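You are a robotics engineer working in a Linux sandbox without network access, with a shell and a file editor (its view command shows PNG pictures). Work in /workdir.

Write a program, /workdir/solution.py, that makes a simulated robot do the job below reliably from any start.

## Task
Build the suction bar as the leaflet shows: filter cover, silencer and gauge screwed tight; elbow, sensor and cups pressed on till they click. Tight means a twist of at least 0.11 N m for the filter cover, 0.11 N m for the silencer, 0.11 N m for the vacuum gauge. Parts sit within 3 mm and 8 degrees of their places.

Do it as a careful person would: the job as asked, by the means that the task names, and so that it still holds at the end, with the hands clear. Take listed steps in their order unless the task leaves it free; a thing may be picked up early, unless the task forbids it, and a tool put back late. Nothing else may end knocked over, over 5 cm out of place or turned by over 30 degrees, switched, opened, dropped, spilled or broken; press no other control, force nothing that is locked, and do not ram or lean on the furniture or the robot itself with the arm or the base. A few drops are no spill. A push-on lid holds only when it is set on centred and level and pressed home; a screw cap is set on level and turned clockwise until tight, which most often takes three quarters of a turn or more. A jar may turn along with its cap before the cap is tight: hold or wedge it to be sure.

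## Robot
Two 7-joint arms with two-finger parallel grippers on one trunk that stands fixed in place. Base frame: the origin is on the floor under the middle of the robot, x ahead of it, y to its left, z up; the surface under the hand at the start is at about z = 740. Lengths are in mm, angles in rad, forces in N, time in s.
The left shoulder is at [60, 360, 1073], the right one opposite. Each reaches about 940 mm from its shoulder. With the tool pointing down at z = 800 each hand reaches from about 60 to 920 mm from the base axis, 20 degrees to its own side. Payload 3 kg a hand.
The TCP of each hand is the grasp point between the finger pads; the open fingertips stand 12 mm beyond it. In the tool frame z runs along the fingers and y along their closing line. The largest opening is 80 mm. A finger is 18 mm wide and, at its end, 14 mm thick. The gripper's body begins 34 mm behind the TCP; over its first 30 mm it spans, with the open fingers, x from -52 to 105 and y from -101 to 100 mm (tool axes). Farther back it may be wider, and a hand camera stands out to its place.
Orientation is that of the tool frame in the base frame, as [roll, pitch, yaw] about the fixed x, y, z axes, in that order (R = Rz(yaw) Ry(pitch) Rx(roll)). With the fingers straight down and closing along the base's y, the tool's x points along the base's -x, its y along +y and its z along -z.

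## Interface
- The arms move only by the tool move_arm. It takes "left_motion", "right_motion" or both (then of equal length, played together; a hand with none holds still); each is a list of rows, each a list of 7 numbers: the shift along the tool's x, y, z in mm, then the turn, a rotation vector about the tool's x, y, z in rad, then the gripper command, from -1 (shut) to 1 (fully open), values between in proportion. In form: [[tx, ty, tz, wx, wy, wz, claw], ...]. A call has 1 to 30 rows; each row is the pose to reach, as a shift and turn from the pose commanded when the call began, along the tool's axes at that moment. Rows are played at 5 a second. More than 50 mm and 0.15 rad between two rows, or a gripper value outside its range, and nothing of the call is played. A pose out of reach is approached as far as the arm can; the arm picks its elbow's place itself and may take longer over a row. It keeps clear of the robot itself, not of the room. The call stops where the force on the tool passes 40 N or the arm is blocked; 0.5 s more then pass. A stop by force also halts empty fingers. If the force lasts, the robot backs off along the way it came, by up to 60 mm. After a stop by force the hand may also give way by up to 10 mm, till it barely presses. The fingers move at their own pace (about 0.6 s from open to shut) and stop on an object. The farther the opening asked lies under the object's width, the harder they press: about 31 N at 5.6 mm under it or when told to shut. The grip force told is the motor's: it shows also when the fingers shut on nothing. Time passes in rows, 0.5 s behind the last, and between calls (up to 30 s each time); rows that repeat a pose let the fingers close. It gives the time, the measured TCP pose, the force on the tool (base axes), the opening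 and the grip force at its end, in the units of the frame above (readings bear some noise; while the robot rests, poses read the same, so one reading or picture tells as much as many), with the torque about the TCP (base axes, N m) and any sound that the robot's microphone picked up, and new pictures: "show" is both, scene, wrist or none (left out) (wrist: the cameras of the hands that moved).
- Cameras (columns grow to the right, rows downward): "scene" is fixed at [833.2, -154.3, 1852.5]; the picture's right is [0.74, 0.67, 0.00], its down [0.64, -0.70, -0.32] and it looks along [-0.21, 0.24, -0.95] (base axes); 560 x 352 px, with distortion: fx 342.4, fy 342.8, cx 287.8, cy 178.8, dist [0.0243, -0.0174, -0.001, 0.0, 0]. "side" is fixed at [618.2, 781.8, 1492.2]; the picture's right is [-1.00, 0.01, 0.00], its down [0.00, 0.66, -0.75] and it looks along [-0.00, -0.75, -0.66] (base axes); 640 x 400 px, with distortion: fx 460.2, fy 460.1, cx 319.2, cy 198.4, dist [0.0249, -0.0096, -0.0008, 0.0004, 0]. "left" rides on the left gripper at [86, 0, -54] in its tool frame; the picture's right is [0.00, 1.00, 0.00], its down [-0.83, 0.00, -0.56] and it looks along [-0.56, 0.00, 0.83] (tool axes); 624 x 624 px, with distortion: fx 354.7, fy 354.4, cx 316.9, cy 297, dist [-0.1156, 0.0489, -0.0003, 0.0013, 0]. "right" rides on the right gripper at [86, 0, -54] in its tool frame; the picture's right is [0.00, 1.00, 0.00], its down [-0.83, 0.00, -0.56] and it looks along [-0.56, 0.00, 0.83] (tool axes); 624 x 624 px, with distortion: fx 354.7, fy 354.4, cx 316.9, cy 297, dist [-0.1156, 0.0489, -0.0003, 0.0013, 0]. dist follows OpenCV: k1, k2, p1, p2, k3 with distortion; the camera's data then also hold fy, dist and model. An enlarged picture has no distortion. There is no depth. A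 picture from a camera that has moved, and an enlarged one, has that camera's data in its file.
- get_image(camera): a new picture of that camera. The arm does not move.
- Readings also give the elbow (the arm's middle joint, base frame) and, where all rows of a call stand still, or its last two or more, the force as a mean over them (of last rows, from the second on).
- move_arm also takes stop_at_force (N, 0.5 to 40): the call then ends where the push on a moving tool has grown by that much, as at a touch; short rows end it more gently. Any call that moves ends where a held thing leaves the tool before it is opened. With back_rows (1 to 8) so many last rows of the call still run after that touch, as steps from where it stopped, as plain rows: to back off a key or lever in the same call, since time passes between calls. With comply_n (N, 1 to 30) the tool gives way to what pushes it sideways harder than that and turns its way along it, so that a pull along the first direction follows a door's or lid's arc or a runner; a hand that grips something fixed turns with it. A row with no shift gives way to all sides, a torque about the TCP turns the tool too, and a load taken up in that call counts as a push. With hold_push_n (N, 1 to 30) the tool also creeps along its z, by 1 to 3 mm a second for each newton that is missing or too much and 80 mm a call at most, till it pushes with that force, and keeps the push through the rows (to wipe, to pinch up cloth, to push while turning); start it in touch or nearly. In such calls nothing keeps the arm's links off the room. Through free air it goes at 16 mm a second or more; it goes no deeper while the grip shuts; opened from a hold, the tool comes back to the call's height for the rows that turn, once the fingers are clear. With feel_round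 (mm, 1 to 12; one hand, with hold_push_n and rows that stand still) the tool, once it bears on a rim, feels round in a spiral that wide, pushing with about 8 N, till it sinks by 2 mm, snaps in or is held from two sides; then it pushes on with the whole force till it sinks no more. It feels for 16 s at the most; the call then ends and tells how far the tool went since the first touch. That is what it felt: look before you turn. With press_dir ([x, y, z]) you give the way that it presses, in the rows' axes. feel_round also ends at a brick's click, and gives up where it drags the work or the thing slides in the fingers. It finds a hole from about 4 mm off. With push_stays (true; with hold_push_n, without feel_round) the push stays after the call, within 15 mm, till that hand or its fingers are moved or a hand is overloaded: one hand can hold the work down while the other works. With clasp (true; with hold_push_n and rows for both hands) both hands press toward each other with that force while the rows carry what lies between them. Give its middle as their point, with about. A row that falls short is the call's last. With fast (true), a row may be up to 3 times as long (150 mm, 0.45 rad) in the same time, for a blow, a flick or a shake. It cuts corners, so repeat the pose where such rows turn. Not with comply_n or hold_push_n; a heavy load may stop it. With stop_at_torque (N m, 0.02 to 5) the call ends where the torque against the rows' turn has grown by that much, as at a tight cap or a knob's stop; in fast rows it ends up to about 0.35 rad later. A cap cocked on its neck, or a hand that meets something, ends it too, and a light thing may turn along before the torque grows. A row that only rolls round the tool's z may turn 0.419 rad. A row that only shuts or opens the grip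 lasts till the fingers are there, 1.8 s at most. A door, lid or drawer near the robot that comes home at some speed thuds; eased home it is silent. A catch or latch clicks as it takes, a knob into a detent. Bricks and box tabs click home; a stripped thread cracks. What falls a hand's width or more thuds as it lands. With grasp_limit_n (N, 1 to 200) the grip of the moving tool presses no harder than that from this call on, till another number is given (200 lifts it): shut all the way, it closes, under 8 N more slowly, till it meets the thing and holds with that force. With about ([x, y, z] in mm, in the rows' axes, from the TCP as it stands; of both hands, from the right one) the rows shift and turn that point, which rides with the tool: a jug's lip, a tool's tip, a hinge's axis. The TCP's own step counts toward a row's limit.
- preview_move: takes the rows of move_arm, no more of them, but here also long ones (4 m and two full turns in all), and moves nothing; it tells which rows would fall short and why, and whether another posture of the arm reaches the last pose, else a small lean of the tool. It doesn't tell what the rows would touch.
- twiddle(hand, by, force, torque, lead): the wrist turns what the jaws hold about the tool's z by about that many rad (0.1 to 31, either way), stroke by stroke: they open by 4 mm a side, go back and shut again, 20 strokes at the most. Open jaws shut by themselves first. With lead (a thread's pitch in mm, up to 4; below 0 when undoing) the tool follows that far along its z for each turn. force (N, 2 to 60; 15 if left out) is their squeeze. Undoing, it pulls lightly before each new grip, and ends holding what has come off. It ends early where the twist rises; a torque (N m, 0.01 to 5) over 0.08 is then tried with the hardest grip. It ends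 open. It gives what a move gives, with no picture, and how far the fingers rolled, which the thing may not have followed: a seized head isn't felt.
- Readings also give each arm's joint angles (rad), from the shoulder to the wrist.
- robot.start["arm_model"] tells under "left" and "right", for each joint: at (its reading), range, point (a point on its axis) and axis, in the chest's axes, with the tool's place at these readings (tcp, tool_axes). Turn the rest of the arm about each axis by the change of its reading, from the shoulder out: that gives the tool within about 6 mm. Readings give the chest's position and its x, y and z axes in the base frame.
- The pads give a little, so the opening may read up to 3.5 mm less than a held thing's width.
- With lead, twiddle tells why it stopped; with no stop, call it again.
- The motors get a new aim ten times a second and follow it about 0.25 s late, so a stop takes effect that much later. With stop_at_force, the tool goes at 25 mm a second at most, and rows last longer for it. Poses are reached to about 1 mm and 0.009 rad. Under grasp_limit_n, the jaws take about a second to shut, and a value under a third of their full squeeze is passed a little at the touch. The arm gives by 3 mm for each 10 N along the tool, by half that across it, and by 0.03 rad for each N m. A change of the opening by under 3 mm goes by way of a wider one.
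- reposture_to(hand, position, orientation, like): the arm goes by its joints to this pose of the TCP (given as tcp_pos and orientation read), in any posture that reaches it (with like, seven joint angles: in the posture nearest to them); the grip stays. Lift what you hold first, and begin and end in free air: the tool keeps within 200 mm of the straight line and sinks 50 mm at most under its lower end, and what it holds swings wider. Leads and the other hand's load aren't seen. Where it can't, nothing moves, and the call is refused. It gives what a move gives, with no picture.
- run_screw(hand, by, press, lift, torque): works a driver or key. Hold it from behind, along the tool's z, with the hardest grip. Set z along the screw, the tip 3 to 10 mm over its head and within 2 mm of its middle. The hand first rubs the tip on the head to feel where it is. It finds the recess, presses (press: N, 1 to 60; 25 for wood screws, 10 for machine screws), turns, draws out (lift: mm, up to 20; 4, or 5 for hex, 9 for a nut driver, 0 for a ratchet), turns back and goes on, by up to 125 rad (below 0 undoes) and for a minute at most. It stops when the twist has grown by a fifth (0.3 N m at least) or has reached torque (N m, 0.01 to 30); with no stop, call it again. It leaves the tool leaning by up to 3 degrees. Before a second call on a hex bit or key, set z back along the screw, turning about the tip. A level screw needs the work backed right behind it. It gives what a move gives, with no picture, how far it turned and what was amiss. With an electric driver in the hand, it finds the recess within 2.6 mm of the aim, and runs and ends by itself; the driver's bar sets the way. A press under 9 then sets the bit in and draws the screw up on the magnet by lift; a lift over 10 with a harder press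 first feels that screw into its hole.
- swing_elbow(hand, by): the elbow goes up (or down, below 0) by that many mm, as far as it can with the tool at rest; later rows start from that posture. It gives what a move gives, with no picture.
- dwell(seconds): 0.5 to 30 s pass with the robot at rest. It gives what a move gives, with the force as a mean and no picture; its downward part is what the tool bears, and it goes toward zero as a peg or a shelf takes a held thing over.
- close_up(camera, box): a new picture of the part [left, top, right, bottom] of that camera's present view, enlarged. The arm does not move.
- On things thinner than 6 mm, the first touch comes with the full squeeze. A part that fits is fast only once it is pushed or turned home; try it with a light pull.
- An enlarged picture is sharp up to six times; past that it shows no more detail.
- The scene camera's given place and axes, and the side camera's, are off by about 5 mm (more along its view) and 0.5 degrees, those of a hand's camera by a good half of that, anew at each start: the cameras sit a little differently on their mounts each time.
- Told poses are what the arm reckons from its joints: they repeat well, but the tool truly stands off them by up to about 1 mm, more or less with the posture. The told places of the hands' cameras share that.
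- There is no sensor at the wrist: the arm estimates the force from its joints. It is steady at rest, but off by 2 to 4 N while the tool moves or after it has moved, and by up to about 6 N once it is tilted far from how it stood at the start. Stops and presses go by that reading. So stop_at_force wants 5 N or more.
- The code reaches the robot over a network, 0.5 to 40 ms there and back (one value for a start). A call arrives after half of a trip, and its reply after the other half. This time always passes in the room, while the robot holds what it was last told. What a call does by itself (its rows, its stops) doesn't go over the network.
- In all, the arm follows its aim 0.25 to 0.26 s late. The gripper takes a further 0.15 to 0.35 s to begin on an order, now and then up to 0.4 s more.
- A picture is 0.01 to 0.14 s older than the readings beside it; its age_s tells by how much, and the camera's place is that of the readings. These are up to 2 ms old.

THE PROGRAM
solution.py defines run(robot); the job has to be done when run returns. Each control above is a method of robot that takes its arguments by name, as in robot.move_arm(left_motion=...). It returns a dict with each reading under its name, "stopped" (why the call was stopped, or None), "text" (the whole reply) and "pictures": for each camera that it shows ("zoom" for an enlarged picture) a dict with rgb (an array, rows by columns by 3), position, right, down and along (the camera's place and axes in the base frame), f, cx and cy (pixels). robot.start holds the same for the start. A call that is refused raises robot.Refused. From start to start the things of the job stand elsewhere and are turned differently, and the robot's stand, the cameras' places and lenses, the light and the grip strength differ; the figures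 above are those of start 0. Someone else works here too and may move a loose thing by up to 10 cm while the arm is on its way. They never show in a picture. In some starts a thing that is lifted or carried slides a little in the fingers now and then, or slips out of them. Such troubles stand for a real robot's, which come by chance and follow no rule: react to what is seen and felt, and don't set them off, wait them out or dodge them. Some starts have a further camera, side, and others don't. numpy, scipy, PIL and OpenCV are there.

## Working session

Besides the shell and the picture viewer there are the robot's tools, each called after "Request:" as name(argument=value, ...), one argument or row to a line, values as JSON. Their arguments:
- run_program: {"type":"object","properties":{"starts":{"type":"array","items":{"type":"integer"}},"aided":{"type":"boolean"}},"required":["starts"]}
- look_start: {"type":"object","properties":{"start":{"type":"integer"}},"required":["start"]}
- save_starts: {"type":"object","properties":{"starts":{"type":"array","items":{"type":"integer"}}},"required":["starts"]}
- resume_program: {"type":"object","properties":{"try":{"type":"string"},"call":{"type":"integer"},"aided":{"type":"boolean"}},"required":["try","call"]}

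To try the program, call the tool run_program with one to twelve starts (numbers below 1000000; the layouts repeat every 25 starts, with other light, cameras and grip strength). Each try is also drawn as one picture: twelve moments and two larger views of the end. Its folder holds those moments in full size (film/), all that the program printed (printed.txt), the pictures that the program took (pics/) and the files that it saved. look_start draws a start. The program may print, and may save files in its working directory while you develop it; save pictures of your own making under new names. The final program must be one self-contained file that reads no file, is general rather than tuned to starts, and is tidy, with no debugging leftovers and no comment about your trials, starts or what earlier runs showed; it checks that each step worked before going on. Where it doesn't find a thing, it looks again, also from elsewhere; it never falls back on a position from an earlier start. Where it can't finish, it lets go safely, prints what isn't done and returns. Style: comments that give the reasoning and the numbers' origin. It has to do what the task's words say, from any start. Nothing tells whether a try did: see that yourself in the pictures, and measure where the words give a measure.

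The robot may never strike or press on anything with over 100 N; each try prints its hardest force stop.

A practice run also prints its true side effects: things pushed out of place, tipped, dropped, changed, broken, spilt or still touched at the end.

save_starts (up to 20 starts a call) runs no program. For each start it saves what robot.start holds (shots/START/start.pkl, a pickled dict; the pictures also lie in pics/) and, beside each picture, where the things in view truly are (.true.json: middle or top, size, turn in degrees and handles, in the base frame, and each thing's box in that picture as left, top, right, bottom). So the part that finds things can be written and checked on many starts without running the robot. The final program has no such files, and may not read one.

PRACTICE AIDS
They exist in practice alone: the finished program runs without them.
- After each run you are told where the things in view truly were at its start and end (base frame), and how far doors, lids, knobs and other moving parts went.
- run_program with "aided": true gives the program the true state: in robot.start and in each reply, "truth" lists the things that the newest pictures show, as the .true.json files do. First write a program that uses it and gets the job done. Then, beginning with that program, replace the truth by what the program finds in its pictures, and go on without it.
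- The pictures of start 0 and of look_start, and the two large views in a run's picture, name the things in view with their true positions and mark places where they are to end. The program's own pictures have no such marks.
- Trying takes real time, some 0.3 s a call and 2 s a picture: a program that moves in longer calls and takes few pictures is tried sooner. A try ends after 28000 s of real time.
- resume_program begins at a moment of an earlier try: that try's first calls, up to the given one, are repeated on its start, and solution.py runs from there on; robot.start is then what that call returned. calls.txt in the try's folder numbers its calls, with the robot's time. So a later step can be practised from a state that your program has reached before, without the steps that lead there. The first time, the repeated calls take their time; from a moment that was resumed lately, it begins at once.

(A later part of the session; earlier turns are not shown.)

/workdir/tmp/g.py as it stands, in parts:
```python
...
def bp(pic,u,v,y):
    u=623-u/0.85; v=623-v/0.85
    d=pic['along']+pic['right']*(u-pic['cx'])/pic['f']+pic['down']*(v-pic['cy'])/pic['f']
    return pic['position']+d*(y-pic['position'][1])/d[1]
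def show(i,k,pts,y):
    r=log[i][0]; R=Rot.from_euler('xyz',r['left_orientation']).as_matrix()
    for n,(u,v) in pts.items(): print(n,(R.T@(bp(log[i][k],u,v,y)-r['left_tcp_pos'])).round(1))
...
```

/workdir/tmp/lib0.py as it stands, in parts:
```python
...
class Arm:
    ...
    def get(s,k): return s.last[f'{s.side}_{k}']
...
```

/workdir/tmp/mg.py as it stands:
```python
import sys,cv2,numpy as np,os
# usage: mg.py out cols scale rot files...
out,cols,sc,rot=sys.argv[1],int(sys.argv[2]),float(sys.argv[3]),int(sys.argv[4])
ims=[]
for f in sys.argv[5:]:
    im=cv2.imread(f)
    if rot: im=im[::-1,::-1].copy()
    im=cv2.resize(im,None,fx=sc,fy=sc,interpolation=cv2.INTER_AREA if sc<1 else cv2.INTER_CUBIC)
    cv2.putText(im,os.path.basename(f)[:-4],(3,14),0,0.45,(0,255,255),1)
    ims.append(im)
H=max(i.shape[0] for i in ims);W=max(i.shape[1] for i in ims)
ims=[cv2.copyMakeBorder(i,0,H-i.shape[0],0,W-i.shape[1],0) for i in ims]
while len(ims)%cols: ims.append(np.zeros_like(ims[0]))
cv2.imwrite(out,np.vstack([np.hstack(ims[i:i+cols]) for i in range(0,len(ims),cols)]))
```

View /workdir/tmp/a.png

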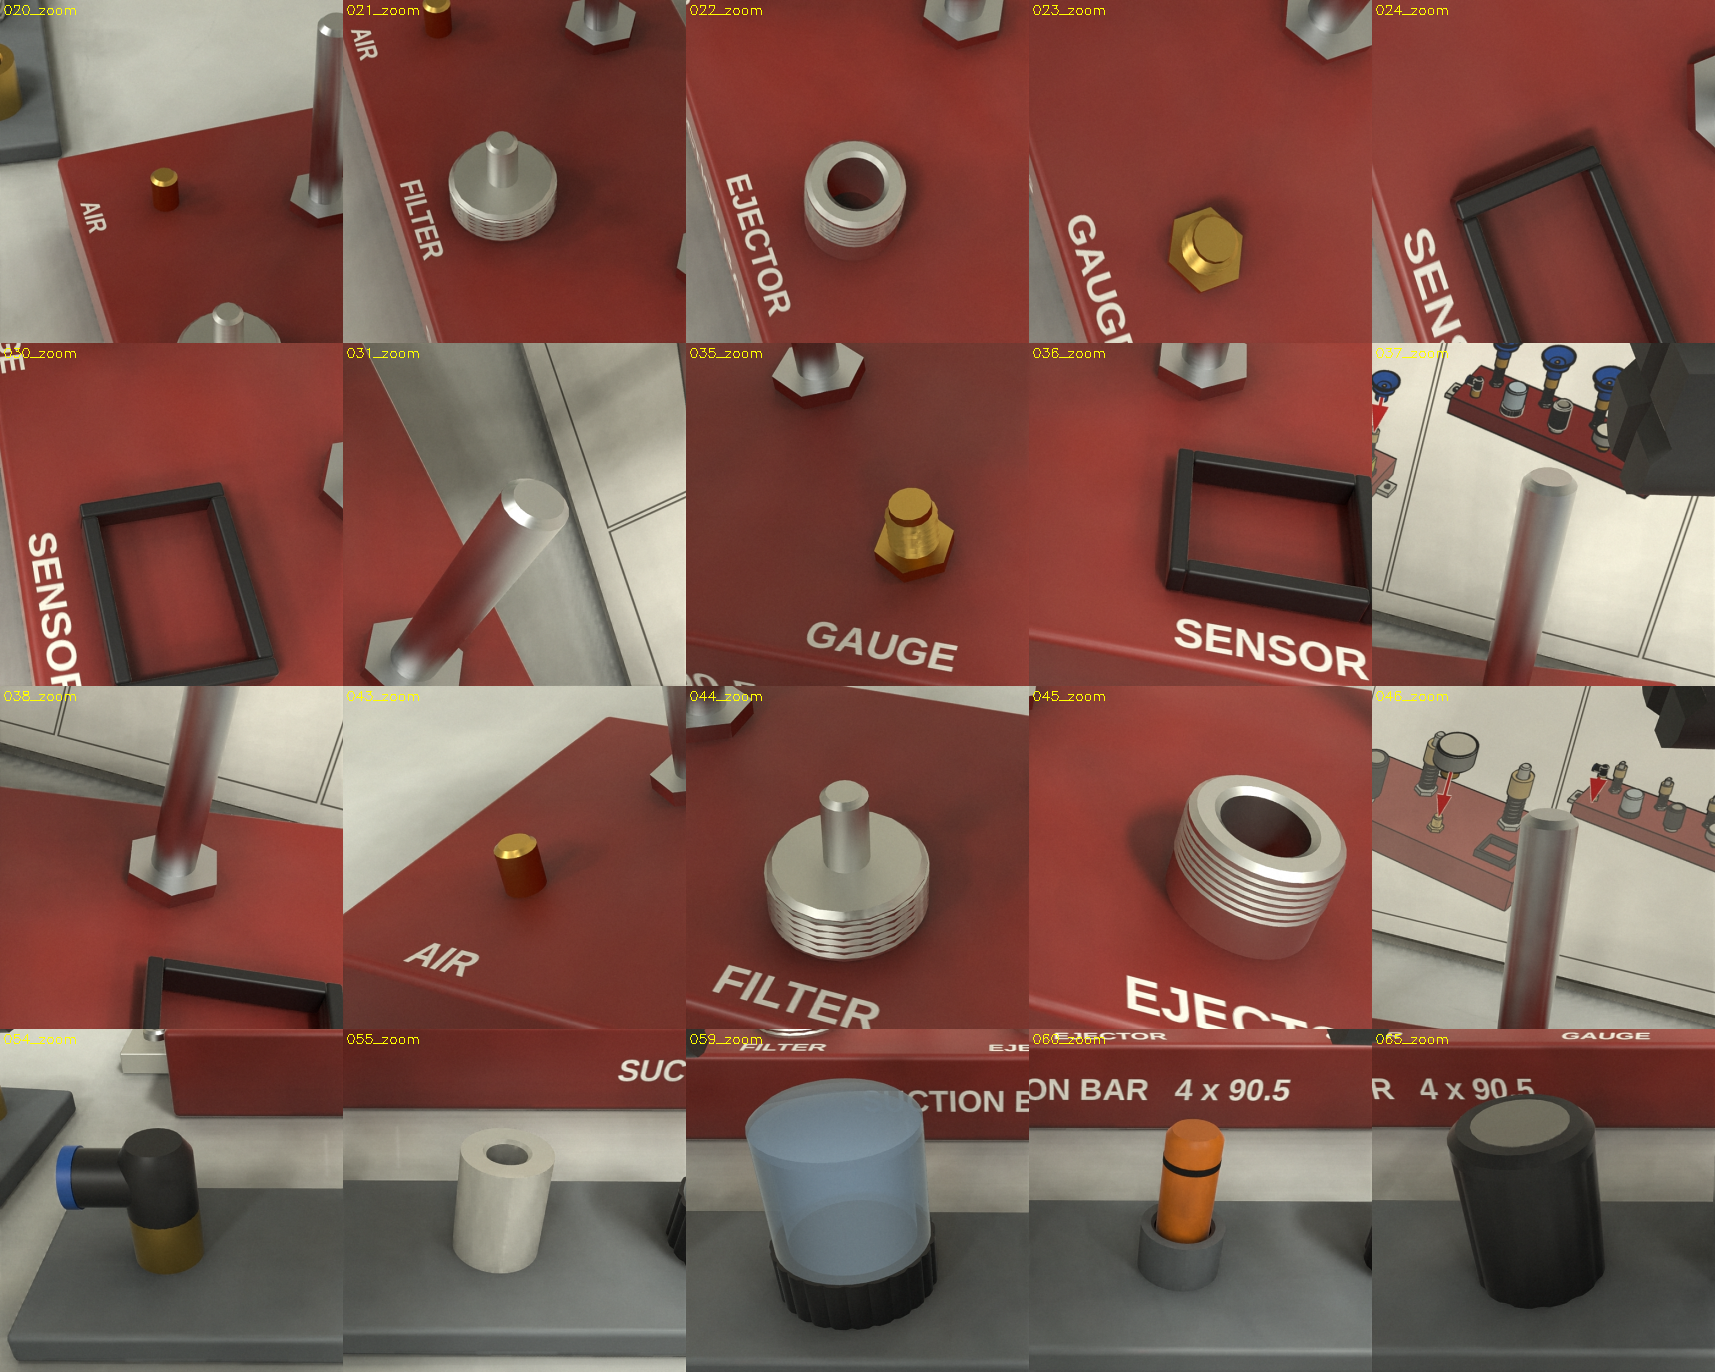

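View /workdir/tmp/b.png

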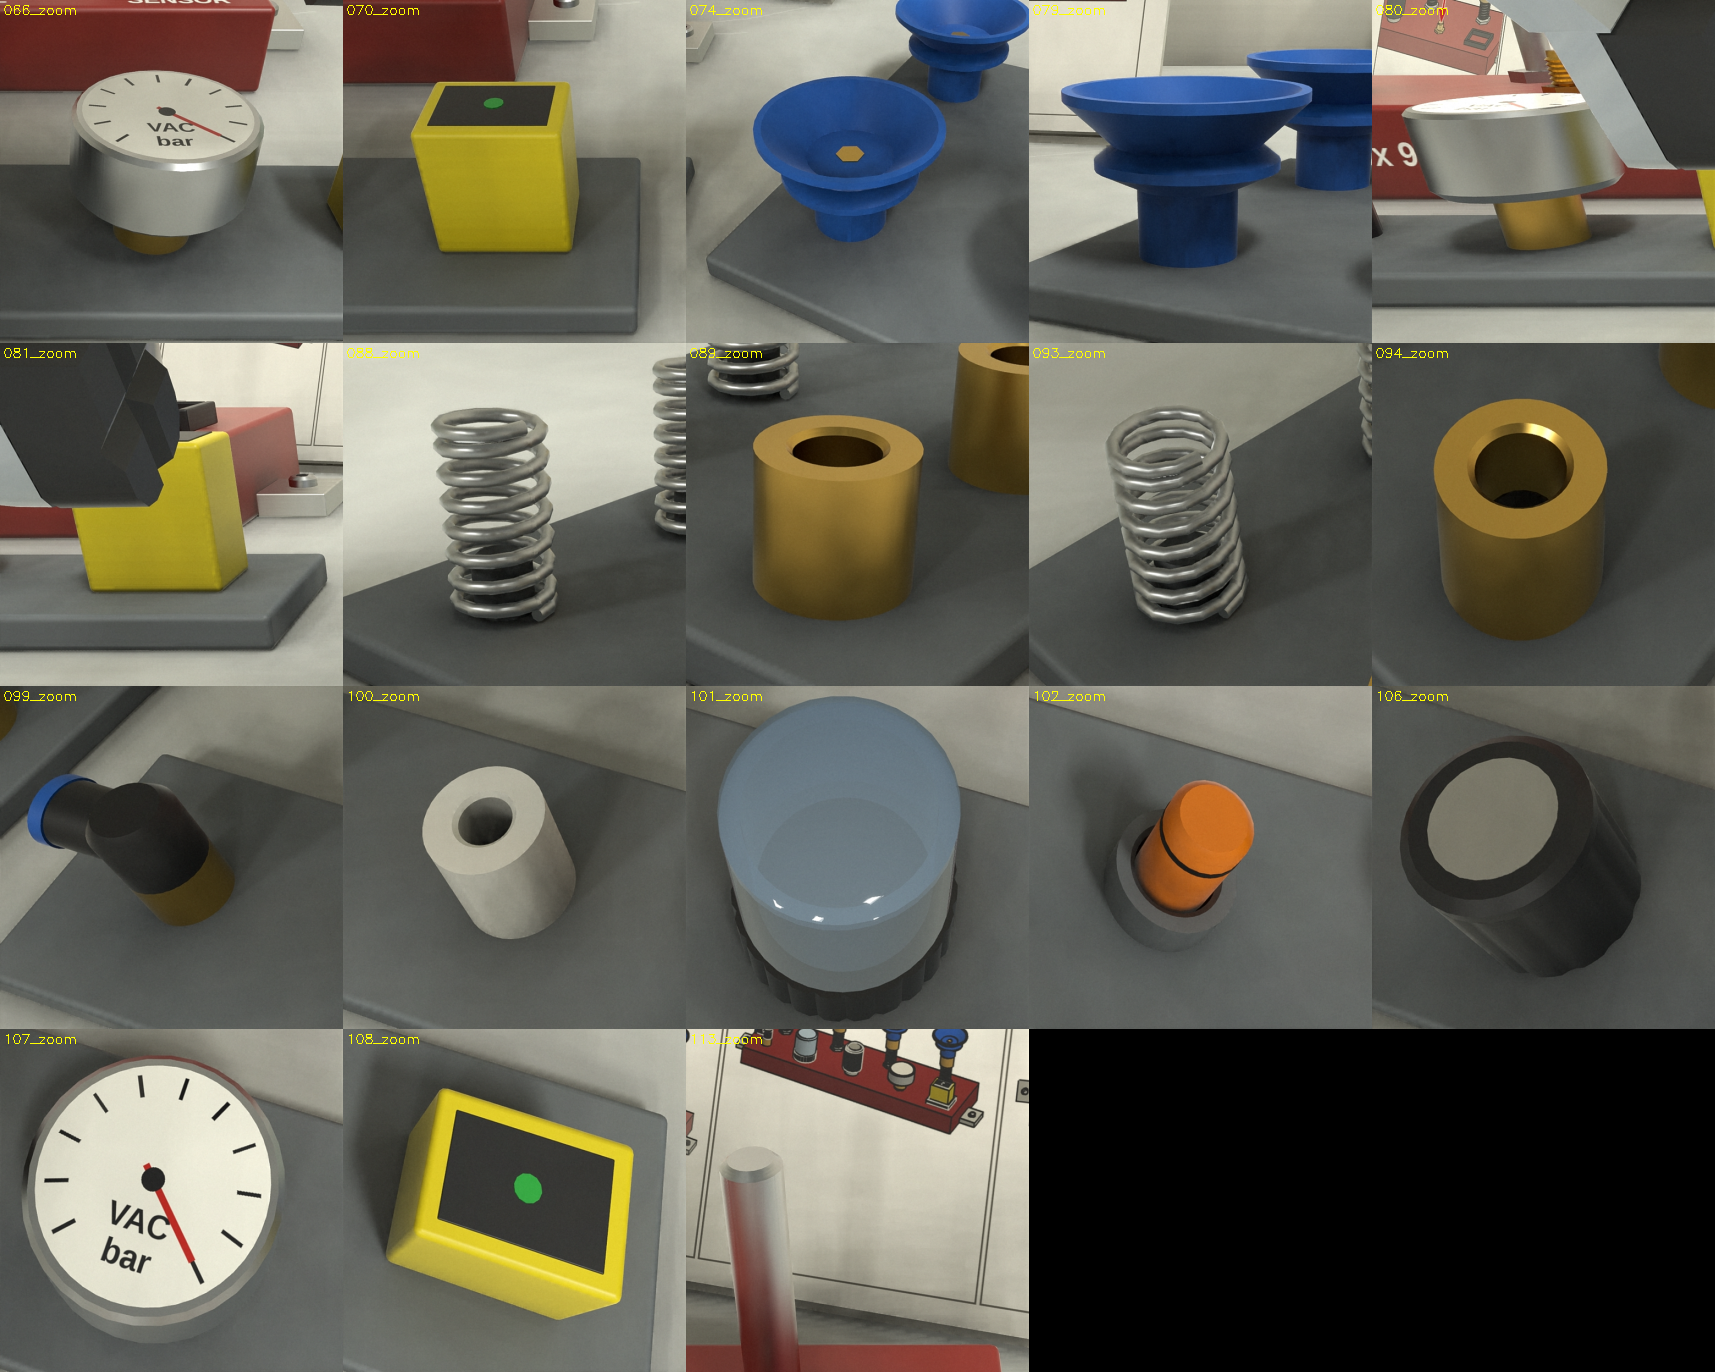

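```bash
mkdir -p /workdir/src; cd /workdir; cat > src/a_geom.py <<'E'
import cv2
import numpy as np
from scipy.spatial.transform import Rotation

UP = np.array([0.0, 0.0, 1.0])


# ------------------------------------------------------------------ geometry

def pose(position=(0, 0, 0), turn=(0, 0, 0)):
    """4 x 4 transform from a position and a rotation vector or matrix."""
    T = np.eye(4)
    turn = np.asarray(turn, float)
    T[:3, :3] = turn if turn.ndim == 2 else Rotation.from_rotvec(turn).as_matrix()
    T[:3, 3] = position
    return T


def apply(T, points):
    return np.asarray(points, float) @ T[:3, :3].T + T[:3, 3]


def inverse(T):
    return np.linalg.inv(T)


def shifted(T, by):
    return pose(by) @ T


def rotvec(T):
    return Rotation.from_matrix(T[:3, :3]).as_rotvec()


def yaw_of(T):
    return float(np.arctan2(T[1, 0], T[0, 0]))


def wrap(angle, period=2 * np.pi):
    return (angle + period / 2) % period - period / 2


def norm(v):
    return np.linalg.norm(v, axis=-1)


class Shape:
    """A thing as a camera sees it: edges to look for, and solids that hide edges."""

    def __init__(self, rings=(), walls=(), lines=(), cones=(), boxes=()):
        self.rings = list(rings)  # level circles: x, y, z, radius
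        self.walls = list(walls)  # cones whose outline shows: x, y, z0, r0, z1, r1
        self.lines = list(lines)  # straight edges: from, to
        self.cones = list(cones)  # solid, given like walls
        self.boxes = list(boxes)  # solid: lowest corner, highest corner

    def __add__(self, other):
        return Shape(**{name: own + vars(other)[name] for name, own in vars(self).items()})

    def edges(self, eye, step):
        """Points about step apart on all edges as seen from eye, and their directions."""
        points, directions = [], []
        for x, y, z, r in self.rings:
            a = np.linspace(0, 2 * np.pi, max(12, int(2 * np.pi * r / step)), endpoint=False)
            points.append(np.c_[x + r * np.cos(a), y + r * np.sin(a), z + 0 * a])
            directions.append(np.c_[-np.sin(a), np.cos(a), 0 * a])
        lines = list(self.lines)
        for x, y, z0, r0, z1, r1 in self.walls:
            # The outline runs where the line of sight grazes the cone.
            r_at_eye = r0 + (r1 - r0) * (eye[2] - z0) / (z1 - z0)
            cosine = r_at_eye / max(np.hypot(eye[0] - x, eye[1] - y), 1e-6)
            if abs(cosine) < 1:
                for a in np.arctan2(eye[1] - y, eye[0] - x) + np.arccos(cosine) * np.array([-1, 1]):
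                    c, s = np.cos(a), np.sin(a)
                    lines.append(((x + r0 * c, y + r0 * s, z0), (x + r1 * c, y + r1 * s, z1)))
        for p, q in np.array(lines, float).reshape(-1, 2, 3):
            n = max(1, int(norm(q - p) / step))
            points.append(p + np.outer((np.arange(n) + 0.5) / n, q - p))
            directions.append(np.tile((q - p) / norm(q - p), (n, 1)))
        return np.vstack(points), np.vstack(directions)

    def hides(self, points, eye, grow):
        """Which points have one of the solids, grown by so much, between them and eye."""
        ray = eye - points
        ray[np.abs(ray) < 1e-9] = 1e-9
        hidden = np.zeros(len(points), bool)
        for low, high in self.boxes:
            a = (np.subtract(low, grow) - points) / ray
            b = (np.add(high, grow) - points) / ray
            hidden |= np.minimum(a, b).max(1).clip(0) < np.maximum(a, b).min(1).clip(None, 1)
        for x, y, z0, r0, z1, r1 in self.cones:
            # Only the top is lowered, so that stacked cones leave no slit between them.
            a = (z0 - abs(grow) - points[:, 2]) / ray[:, 2]
            b = (z1 + grow - points[:, 2]) / ray[:, 2]
            t0, t1 = np.minimum(a, b).clip(0), np.maximum(a, b).clip(None, 1)
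            slope = (r1 - r0) / (z1 - z0)
            r, dr = r0 + grow + slope * (points[:, 2] - z0), slope * ray[:, 2]
            off = points[:, :2] - (x, y)
            A = (ray[:, :2] ** 2).sum(1) - dr ** 2
            B = (ray[:, :2] * off).sum(1) - r * dr
            C = (off ** 2).sum(1) - r ** 2
            t = np.array([t0, t1, np.clip(-B / np.maximum(A, 1e-9), t0, t1)])
            hidden |= (t0 < t1) & ((A * t * t + 2 * B * t + C).min(0) < 0)
        return hidden


def turned(*profile, at=(0, 0), rings=None):
    """A turned body from its (radius, height) profile; rings picks the corners that show."""
    cones = [(*at, z0, r0, z1, r1) for (r0, z0), (r1, z1) in zip(profile, profile[1:]) if z1 > z0]
    corners = profile if rings is None else [profile[i] for i in rings]
    return Shape(rings=[(*at, z, r) for r, z in corners], cones=cones,
                 walls=[c for c in cones if c[4] - c[2] > 2.5])


def ring(r, z, at=(0, 0)):
    return Shape(rings=[(*at, z, r)])


def rectangle(half_x, half_y, z, at=(0, 0)):
    c = [(at[0] + i * half_x, at[1] + j * half_y, z) for i, j in ((-1, -1), (1, -1), (1, 1), (-1, 1))]
    return Shape(lines=zip(c, c[1:] + c[:1]))


def block(half_x, half_y, z0, z1, at=(0, 0)):
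    return Shape(boxes=[((at[0] - half_x, at[1] - half_y, z0), (at[0] + half_x, at[1] + half_y, z1))])

E
cat > tmp/vis0.py <<'E'
exec(open('/workdir/src/a_geom.py').read())
import pickle
class View:
    def __init__(s,pic):
        s.pic=pic
        s.told=pose(pic['position'],Rotation.from_matrix(np.c_[pic['right'],pic['down'],pic['along']]).as_matrix())
        s.T=s.told
        s.img=cv2.GaussianBlur(pic['rgb'].astype(np.float32),(0,0),0.8)
        s.f=np.array([pic['f'],pic.get('fy',pic['f'])]); s.c=np.array([pic['cx'],pic['cy']]); s.dist=pic.get('dist',np.zeros(5))
    def pix(s,P):
        xy=P[...,:2]/np.maximum(P[...,2:],1.0); x,y=xy[...,0],xy[...,1]
        k1,k2,p1,p2,k3=s.dist; r2=x*x+y*y; g=1+r2*(k1+r2*(k2+r2*k3))
        return np.stack([x*g+2*p1*x*y+p2*(r2+2*x*x), y*g+p1*(r2+2*y*y)+2*p2*x*y],-1)*s.f+s.c
    def project(s,P): return s.pix(apply(inverse(s.T),P))
    def inside(s,uv,m=3): return (uv>m).all(-1)&(uv<np.array(s.img.shape[1::-1])-1-m).all(-1)
    def sample(s,uv):
        uv=uv.astype(np.float32)
        return cv2.remap(s.img,uv[...,0],uv[...,1],cv2.INTER_CUBIC,borderMode=cv2.BORDER_REPLICATE)
    def ray(s,uv):
        K=np.array([[s.f[0],0,s.c[0]],[0,s.f[1],s.c[1]],[0,0,1]])
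        xy=cv2.undistortPoints(np.array(uv,float).reshape(1,1,2),K,np.array(s.dist,float)).ravel()
        return s.T[:3,:3]@np.r_[xy,1]
    def find(s,uv,n,rng):
        k=np.arange(-np.ceil(rng*2)-2,np.ceil(rng*2)+2.1)*0.5
        t=np.c_[-n[:,1],n[:,0]]
        prof=np.mean([s.sample(uv[:,None]+k[None,:,None]*n[:,None]+a*t[:,None]) for a in (-1.5,0,1.5)],0)
        g=norm(prof[:,2:]-prof[:,:-2]); k=k[1:-1]
        peak=(g[:,1:-1]>=g[:,:-2])&(g[:,1:-1]>g[:,2:])
        sc=peak*np.sqrt(g[:,1:-1])*np.exp(-(k[1:-1]/rng)**2)
        i=sc.argmax(1)+1; r=np.arange(len(uv))
        a,b,c=g[r,i-1],g[r,i],g[r,i+1]
        off=k[i]+0.25*(a-c)/np.minimum(a-2*b+c,-1e-6)
        return uv+off[:,None]*n, b*(sc.max(1)>0)
HAND=Shape(boxes=[((-20,-101,-100),(20,101,-33))])
def hand_shape(w):
    S=HAND
    for sg in(-1,1):
        S=S+block(9,7.3,-7,12,(0,sg*(w/2+7.3)))+block(10,6,-15,-5,(0,sg*(w/2+14.5)))+block(11,8,-35,-15,(0,sg*(w/2+18.5)))
    return S
def visible(v,shape,T,others,step):
    eye=apply(inverse(T),v.T[:3,3])
    P,D=shape.edges(eye,step)
    ok=~shape.hides(P,eye,-0.15)
    W=apply(T,P)
    for S,To in others:
        Ti=inverse(To); ok&=~S.hides(apply(Ti,W),apply(Ti,v.T[:3,3]),1.5)
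    ok&=v.inside(v.project(W))&(apply(inverse(v.T),W)[:,2]>10)
    return P,D,ok
E
cat > tmp/ba1.py <<'E'
exec(open('/workdir/tmp/vis0.py').read())
log=pickle.load(open('runs/006_start0/views.pkl','rb'))
Z=[View(z) for l in log for z in l['zooms']]
def uv(k,u,v):
    k%=20; return np.array([623-(u-343*(k%5))/0.55, 623-(v-343*(k//5))/0.55])
def tri(*obs):
    A=np.zeros((3,3));b=np.zeros(3)
    for k,u,v in obs:
        d=Z[k].ray(uv(k,u,v)); d/=norm(d); M=np.eye(3)-np.outer(d,d); A+=M; b+=M@Z[k].T[:3,3]
    return np.linalg.solve(A,b).round(1)
print('air',tri((0,164,175),(11,515,844)))
print('filt',tri((1,502,140),(12,844,793)))
print('ej',tri((2,855,183),(13,1265,822)))
print('gauge',tri((3,1215,240),(7,910,503)))
print('stem4',tri((6,535,498),(9,1548,479),(37,751,1158)))
print('frame',tri((4,1595,148),(5,220,484),(8,1180,450)), tri((4,1455,203),(5,81,505),(8,1167,570)))
E
python3 tmp/ba1.py;  P=runs/006_start0/pics; F=($(ls $P/*right.png)); python3 tmp/mg.py tmp/a.png 3 0.8 1 ${F[@]:1:9}
```

```text
air [786.9 201.4 779.7]
filt [787.1 133.1 792.8]
ej [786.9  49.8 786.6]
gauge [785.2 -32.7 786.8]
stem4 [834.1 -84.4 832.1]
frame [800.9 -82.7 776.3] [772.3 -82.2 776. ]
```

View /workdir/tmp/a.png

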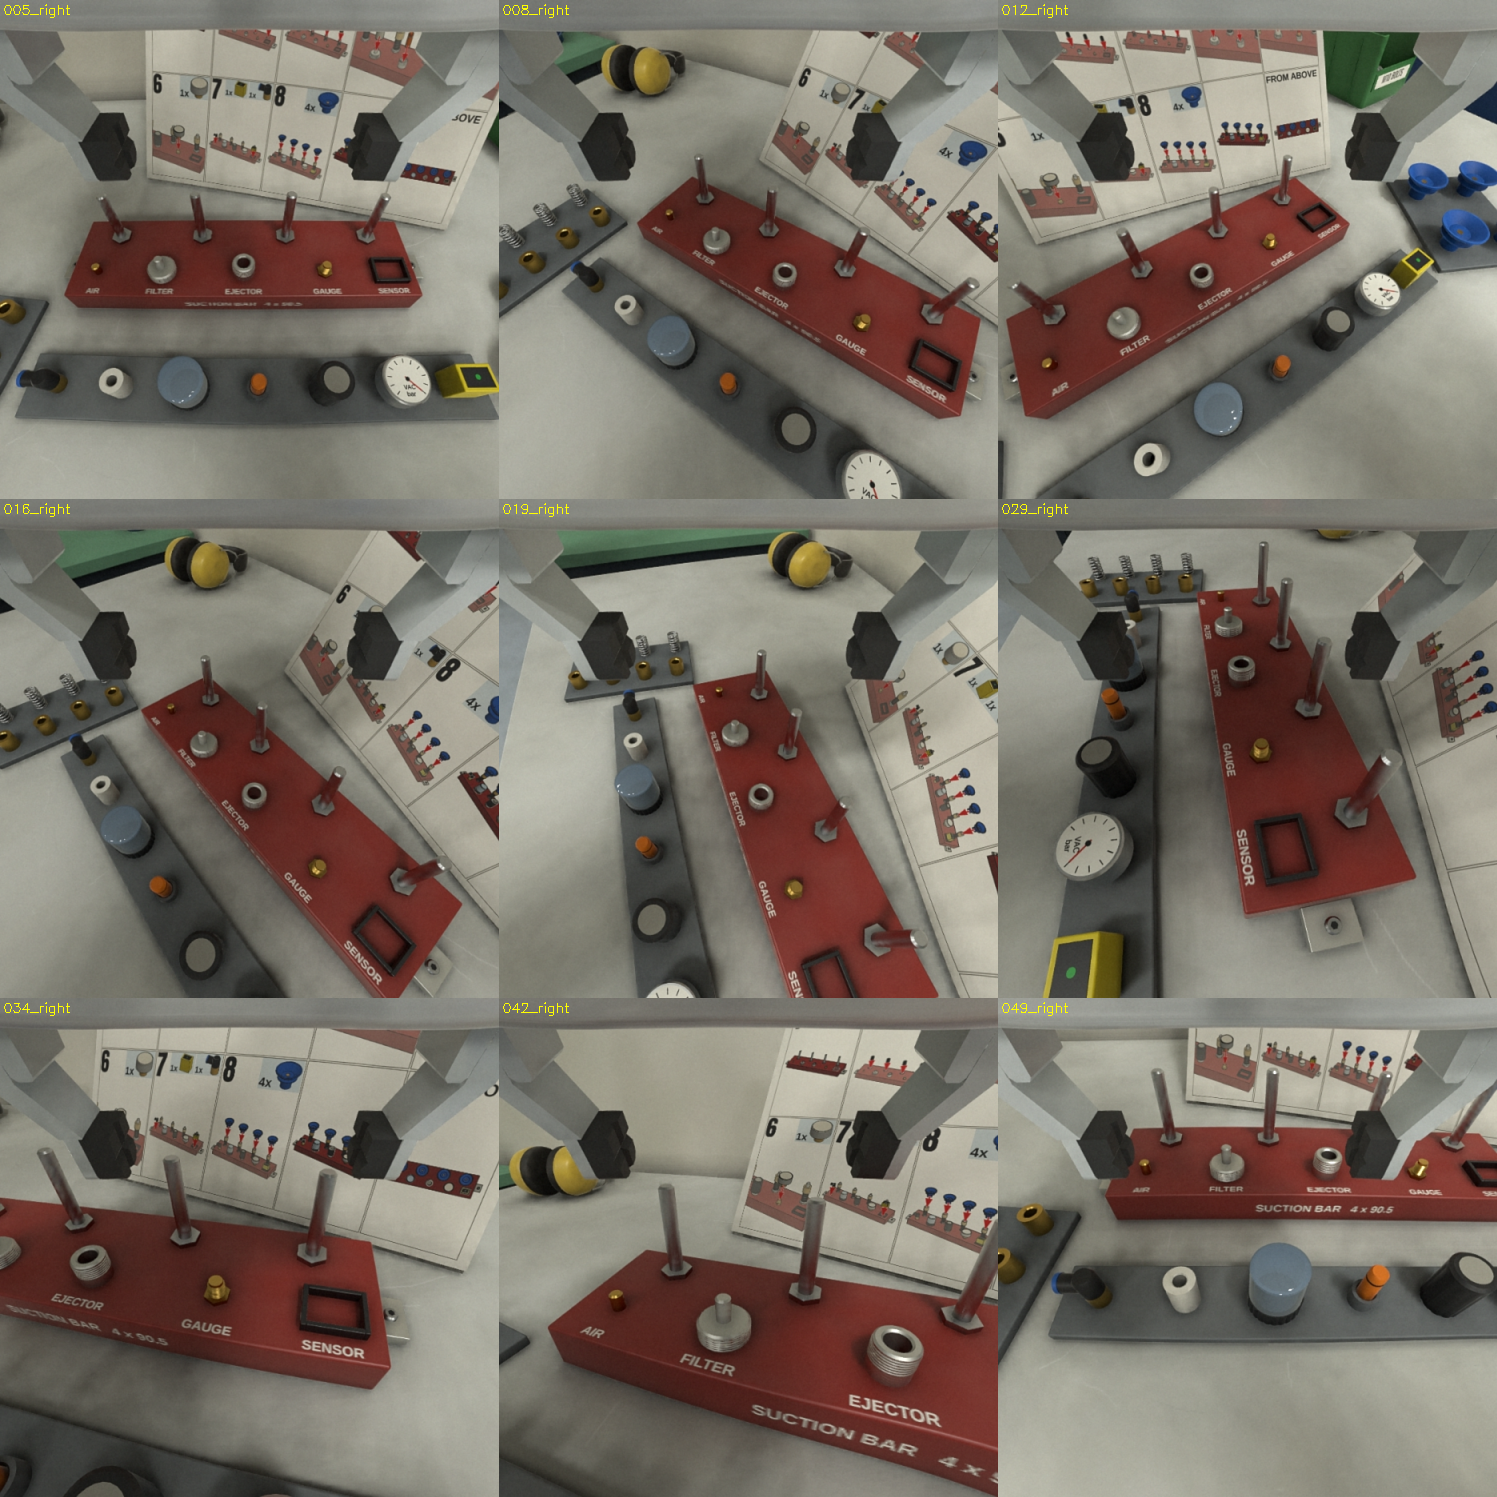

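```bash
cd /workdir; cat > tmp/ba.py <<'E'
exec(open('/workdir/tmp/vis0.py').read())
def fixed_edges(S,eye):
    "constant sample count, for numeric derivatives"
    Ps,Ds=[],[]
    for x,y,z,r in S.rings:
        a=np.linspace(0,2*np.pi,48,endpoint=False)
        Ps.append(np.c_[x+r*np.cos(a),y+r*np.sin(a),z+0*a]);Ds.append(np.c_[-np.sin(a),np.cos(a),0*a])
    L=list(S.lines)
    for x,y,z0,r0,z1,r1 in S.walls:
        c=np.clip((r0+(r1-r0)*(eye[2]-z0)/(z1-z0))/np.hypot(eye[0]-x,eye[1]-y),-1,1)
        for a in np.arctan2(eye[1]-y,eye[0]-x)+np.arccos(c)*np.array([-1,1]):
            o=0 if abs(c)<1 else 1e4
            L.append(((x+r0*np.cos(a),y+r0*np.sin(a),z0+o),(x+r1*np.cos(a),y+r1*np.sin(a),z1+o)))
    for p,q in np.array(L,float).reshape(-1,2,3):
        n=20
        Ps.append(p+np.outer((np.arange(n)+1)/(n+1),q-p));Ds.append(np.tile((q-p)/norm(q-p),(n,1)))
    return np.vstack(Ps),np.vstack(Ds)
def ba(stations,build,p0,sig,he,ranges,fixhe=False,armsig=(0.4,0.0015),pixoff=None,extra=None):
    names=list(p0); ns=len(stations)
    x=np.r_[he,np.zeros(2) if pixoff is None else pixoff,np.zeros(6*ns),[p0[k] for k in names]]
    x0=x.copy()
    sg=np.r_[([1e-5]*3+[1e-7]*3) if fixhe else [3]*3+[.006]*3,[1,1] if pixoff is None else [1e-4]*2,([armsig[0]]*3+[armsig[1]]*3)*ns,[sig.get(k,3) for k in names]]
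    V=[(i,View(p)) for i,l in enumerate(stations) for p in [l['pic']]+l['zooms']]
    base=[View(l['pic']).told for l in stations]
    def cam(x,i): return base[i]@pose(x[8+6*i:11+6*i],x[11+6*i:14+6*i])@pose(x[:3],x[3:6])
    for rng in ranges:
        S=build(dict(zip(names,x[8+6*ns:]))); M=[]
        for i,v in V:
            v.T=cam(x,i); eye=v.T[:3,3]; l=stations[i]
            P,D=fixed_edges(S,eye); Ti=inverse(pose(l['pos'],l['R']))
            ok=~S.hides(P,eye,-0.15)&~hand_shape(l.get('w',80)).hides(apply(Ti,P),apply(Ti,eye),2.5)&v.inside(v.project(P))&(apply(inverse(v.T),P)[:,2]>20)
            if extra: ok&=~extra.hides(P,eye,2)
            idx=np.nonzero(ok)[0]
            if len(idx)==0: continue
            uv=v.project(P[idx])+x[6:8]; t=v.project(P[idx]+0.01*D[idx])+x[6:8]-uv; t/=norm(t)[:,None]; n=np.c_[-t[:,1],t[:,0]]
            sc=v.f[0]/np.median(norm(P[idx]-eye))
            q,g=v.find(uv,n,max(rng*sc,1.3))
            M.append((i,v,idx,q,n,np.clip(g/8,0,1)*(g>1.5),max(rng*sc,1.0)))
        def res(x,only=None):
            S=build(dict(zip(names,x[8+6*ns:]))); out=[]; cache={}
            for i,v,idx,q,n,w,s in M:
                if only is not None and i!=only: out.append(np.full(len(idx),np.nan)); continue
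                v.T=cam(x,i)
                if i not in cache: cache[i]=fixed_edges(S,v.T[:3,3])[0]
                out.append(((v.project(cache[i][idx])+x[6:8]-q)*n).sum(1))
            return np.concatenate(out)
        r=res(x); J=np.zeros((len(r),len(x)))
        for k in range(len(x)):
            d=np.zeros(len(x)); d[k]=1e-4
            J[:,k]=np.nan_to_num(res(x+d,(k-8)//6 if 8<=k<8+6*ns else None)-r)/1e-4
        w0=np.concatenate([m[5] for m in M]); s=np.concatenate([np.full(len(m[5]),m[6]) for m in M]); dx=np.zeros(len(x))
        for it in range(10):
            e=r+J@dx; w=w0/(1+(e/(0.3*s))**2)**2/(s)**2
            H=J.T@(J*w[:,None])+np.diag(sg**-2.); dx=-np.linalg.solve(H,J.T@(w*r)+(x-x0)/sg**2)
        x=x+dx
    print('median px',np.median(abs(e[w0>0.5])))
    sd=np.sqrt(np.diag(np.linalg.inv(H)))
    np.set_printoptions(suppress=True,precision=4,linewidth=150)
    print('he',x[:6].round(4).tolist(),'pix',x[6:8])
    print(', '.join(f'{k}={v:.2f}'+(f'(±{s:.1f})' if s>0.15 else '') for k,v,s in zip(names,x[8+6*ns:],sd[8+6*ns:])))
    ims=[]; S=build(dict(zip(names,x[8+6*ns:])))
    for i,v,idx,q,n,w,s in M:
        v.T=cam(x,i); im=v.pic['rgb'][:,:,::-1].copy()
        U=v.project(fixed_edges(S,v.T[:3,3])[0][idx])+x[6:8]
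        for u,e,ww in zip(U,((U-q)*n).sum(1),w): cv2.circle(im,tuple((u*16).astype(int)),20,(0,255,0) if abs(e)<0.6*s and ww>0 else (255,0,255),-1,cv2.LINE_AA,4)
        ims.append((('dist' in v.pic),im[::-1,::-1]))
    return x,dict(zip(names,x[8+6*ns:])),ims
def sheet(ims,fn,cols,sc):
    ims=[cv2.resize(i,None,fx=sc,fy=sc,interpolation=cv2.INTER_AREA) for i in ims]
    while len(ims)%cols: ims.append(np.zeros_like(ims[0]))
    cv2.imwrite(fn,np.vstack([np.hstack(ims[i:i+cols]) for i in range(0,len(ims),cols)]))
E
cat > tmp/ba2.py <<'E'
exec(open('/workdir/tmp/ba.py').read())
log=pickle.load(open('runs/006_start0/views.pkl','rb'))
from types import SimpleNamespace as NS
def hexa(r,z,at):
    c=[(at[0]+r*np.cos(a),at[1]+r*np.sin(a),z) for a in np.arange(6)*np.pi/3]
    return Shape(lines=zip(c,c[1:]+c[:1]))
def build(p):
    p=NS(**p)
    S=block(p.hx,p.hy,p.z0,p.z1,(p.cx,p.cy))+Shape(lines=rectangle(p.hx,p.hy,p.z1,(p.cx,p.cy)).lines[:3])+rectangle(p.hx,p.hy,p.z0,(p.cx,p.cy))
    for i in range(4):
        at=(p.sx,p.sy+p.pitch*(1.5-i))
        S+=turned((p.sr,p.nz),(p.sr,p.sz1),(p.sr2,p.sz2),at=at,rings=[1,2])+hexa(p.nr,p.nz,at)
    S+=turned((p.ar,p.z1),(p.ar,p.az1),(p.ar2,p.az2),at=(p.ax,p.ay))
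    S+=turned((p.fR,p.z1),(p.fR,p.fZ1),(p.fR2,p.fZ2),(p.fr,p.fZ2),(p.fr,p.fz1),(p.fr2,p.fz2),at=(p.fx,p.fy),rings=[1,2,4,5])
    S+=turned((p.er,p.z1),(p.er,p.ez1),(p.er2,p.ez2),at=(p.ex,p.ey),rings=[1,2])+ring(p.er3,p.ez2,(p.ex,p.ey))
    S+=turned((p.gr,p.gnz),(p.gr,p.gz-2),(p.gr2,p.gz-2),(p.gr2,p.gz),at=(p.gx,p.gy),rings=[3])+hexa(p.gnr,p.gnz,(p.gx,p.gy))
    S+=rectangle(p.qa,p.qb,p.qz,(p.qx,p.qy))+rectangle(p.qa,p.qb,p.z1,(p.qx,p.qy))+rectangle(p.qc,p.qd,p.qz,(p.qx,p.qy))+block(p.qa,p.qb,p.z1,p.qz,(p.qx,p.qy))
    return S
p0=dict(cx=810,cy=51,hx=50,hy=178,z0=740,z1=770,sx=834,sy=51,pitch=90.5,sr=5,sz1=831,sr2=3.8,sz2=832,nr=11,nz=773,ar=3.8,az1=779,ar2=2.8,az2=780,ax=786,ay=201.5,
 fR=14.5,fZ1=779,fR2=13.5,fZ2=780,fr=4,fz1=791.5,fr2=3,fz2=792.5,fx=786,fy=133.5,er=11,ez1=785,er2=10,ez2=786,er3=7.2,ex=786,ey=50.5,gr=5,gnz=773,gz=786,gr2=4,gnr=8,gx=786,gy=-32.5,
 qa=14.4,qb=18.4,qc=11.4,qd=15.4,qz=776,qx=786,qy=-100.5)
x,p,ims=ba(log[:9],build,p0,{},np.zeros(6),[4,3,2,1.2,.8,.5,.4,.3])
print(x[8:8+54].reshape(-1,6))
sheet([i for k,i in ims if not k],'tmp/a.png',5,0.5); sheet([i for k,i in ims if k][4:8],'tmp/b.png',2,1)
E
time python3 tmp/ba2.py
```

```text
median px 0.1796439225681714
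he [-1.8563, -0.4813, 1.762, -0.0045, 0.0026, 0.0001] pix [-0.4685 -0.486 ]
cx=809.34(±0.3), cy=49.74(±0.3), hx=49.14, hy=178.95(±0.3), z0=740.74(±0.7), z1=769.94(±0.6), sx=833.77(±0.3), sy=49.93(±0.3), pitch=90.58(±0.2), sr=4.94, sz1=831.62(±0.6), sr2=3.62, sz2=832.96(±0.6), nr=11.11, nz=773.90(±0.6), ar=3.99, az1=779.85(±0.6), ar2=4.01, az2=779.87(±0.6), ax=787.70(±0.3), ay=200.08(±0.4), fR=14.11, fZ1=778.42(±0.6), fR2=14.14, fZ2=778.42(±0.6), fr=4.01, fz1=792.92(±0.6), fr2=3.99, fz2=792.92(±0.6), fx=787.71(±0.3), fy=131.95(±0.3), er=10.82, ez1=787.00(±0.6), er2=10.80, ez2=786.92(±0.6), er3=6.22, ex=787.68(±0.3), ey=49.87(±0.3), gr=4.97, gnz=773.01(±0.6), gz=783.98(±0.6), gr2=3.99, gnr=8.06, gx=787.69(±0.3), gy=-32.17(±0.3), qa=14.38, qb=18.33, qc=11.40, qd=15.54, qz=776.57(±0.6), qx=787.61(±0.3), qy=-100.19(±0.4)
[[ 0.1055  0.0219  0.0062  0.0004 -0.0004 -0.0002]
 [ 0.2491  0.1722 -0.1501 -0.0001  0.0004  0.0001]
 [-0.0227 -0.0447 -0.0079  0.0005 -0.0003 -0.0002]
 [ 0.0796  0.2012 -0.0371 -0.0004  0.0004  0.0002]
 [-0.1732 -0.0466  0.1703 -0.0008  0.0008  0.    ]
 [ 0.1422  0.0971 -0.1389 -0.001   0.0004  0.0004]
 [-0.1389 -0.0274 -0.1486  0.0004 -0.0008 -0.    ]
 [-0.1217 -0.2107  0.0801  0.0005 -0.0003 -0.    ]
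 [-0.1529 -0.1714  0.2568  0.0002  0.0001 -0.0003]]
real	0m24.414s
user	0m26.228s
sys	0m0.492s
```

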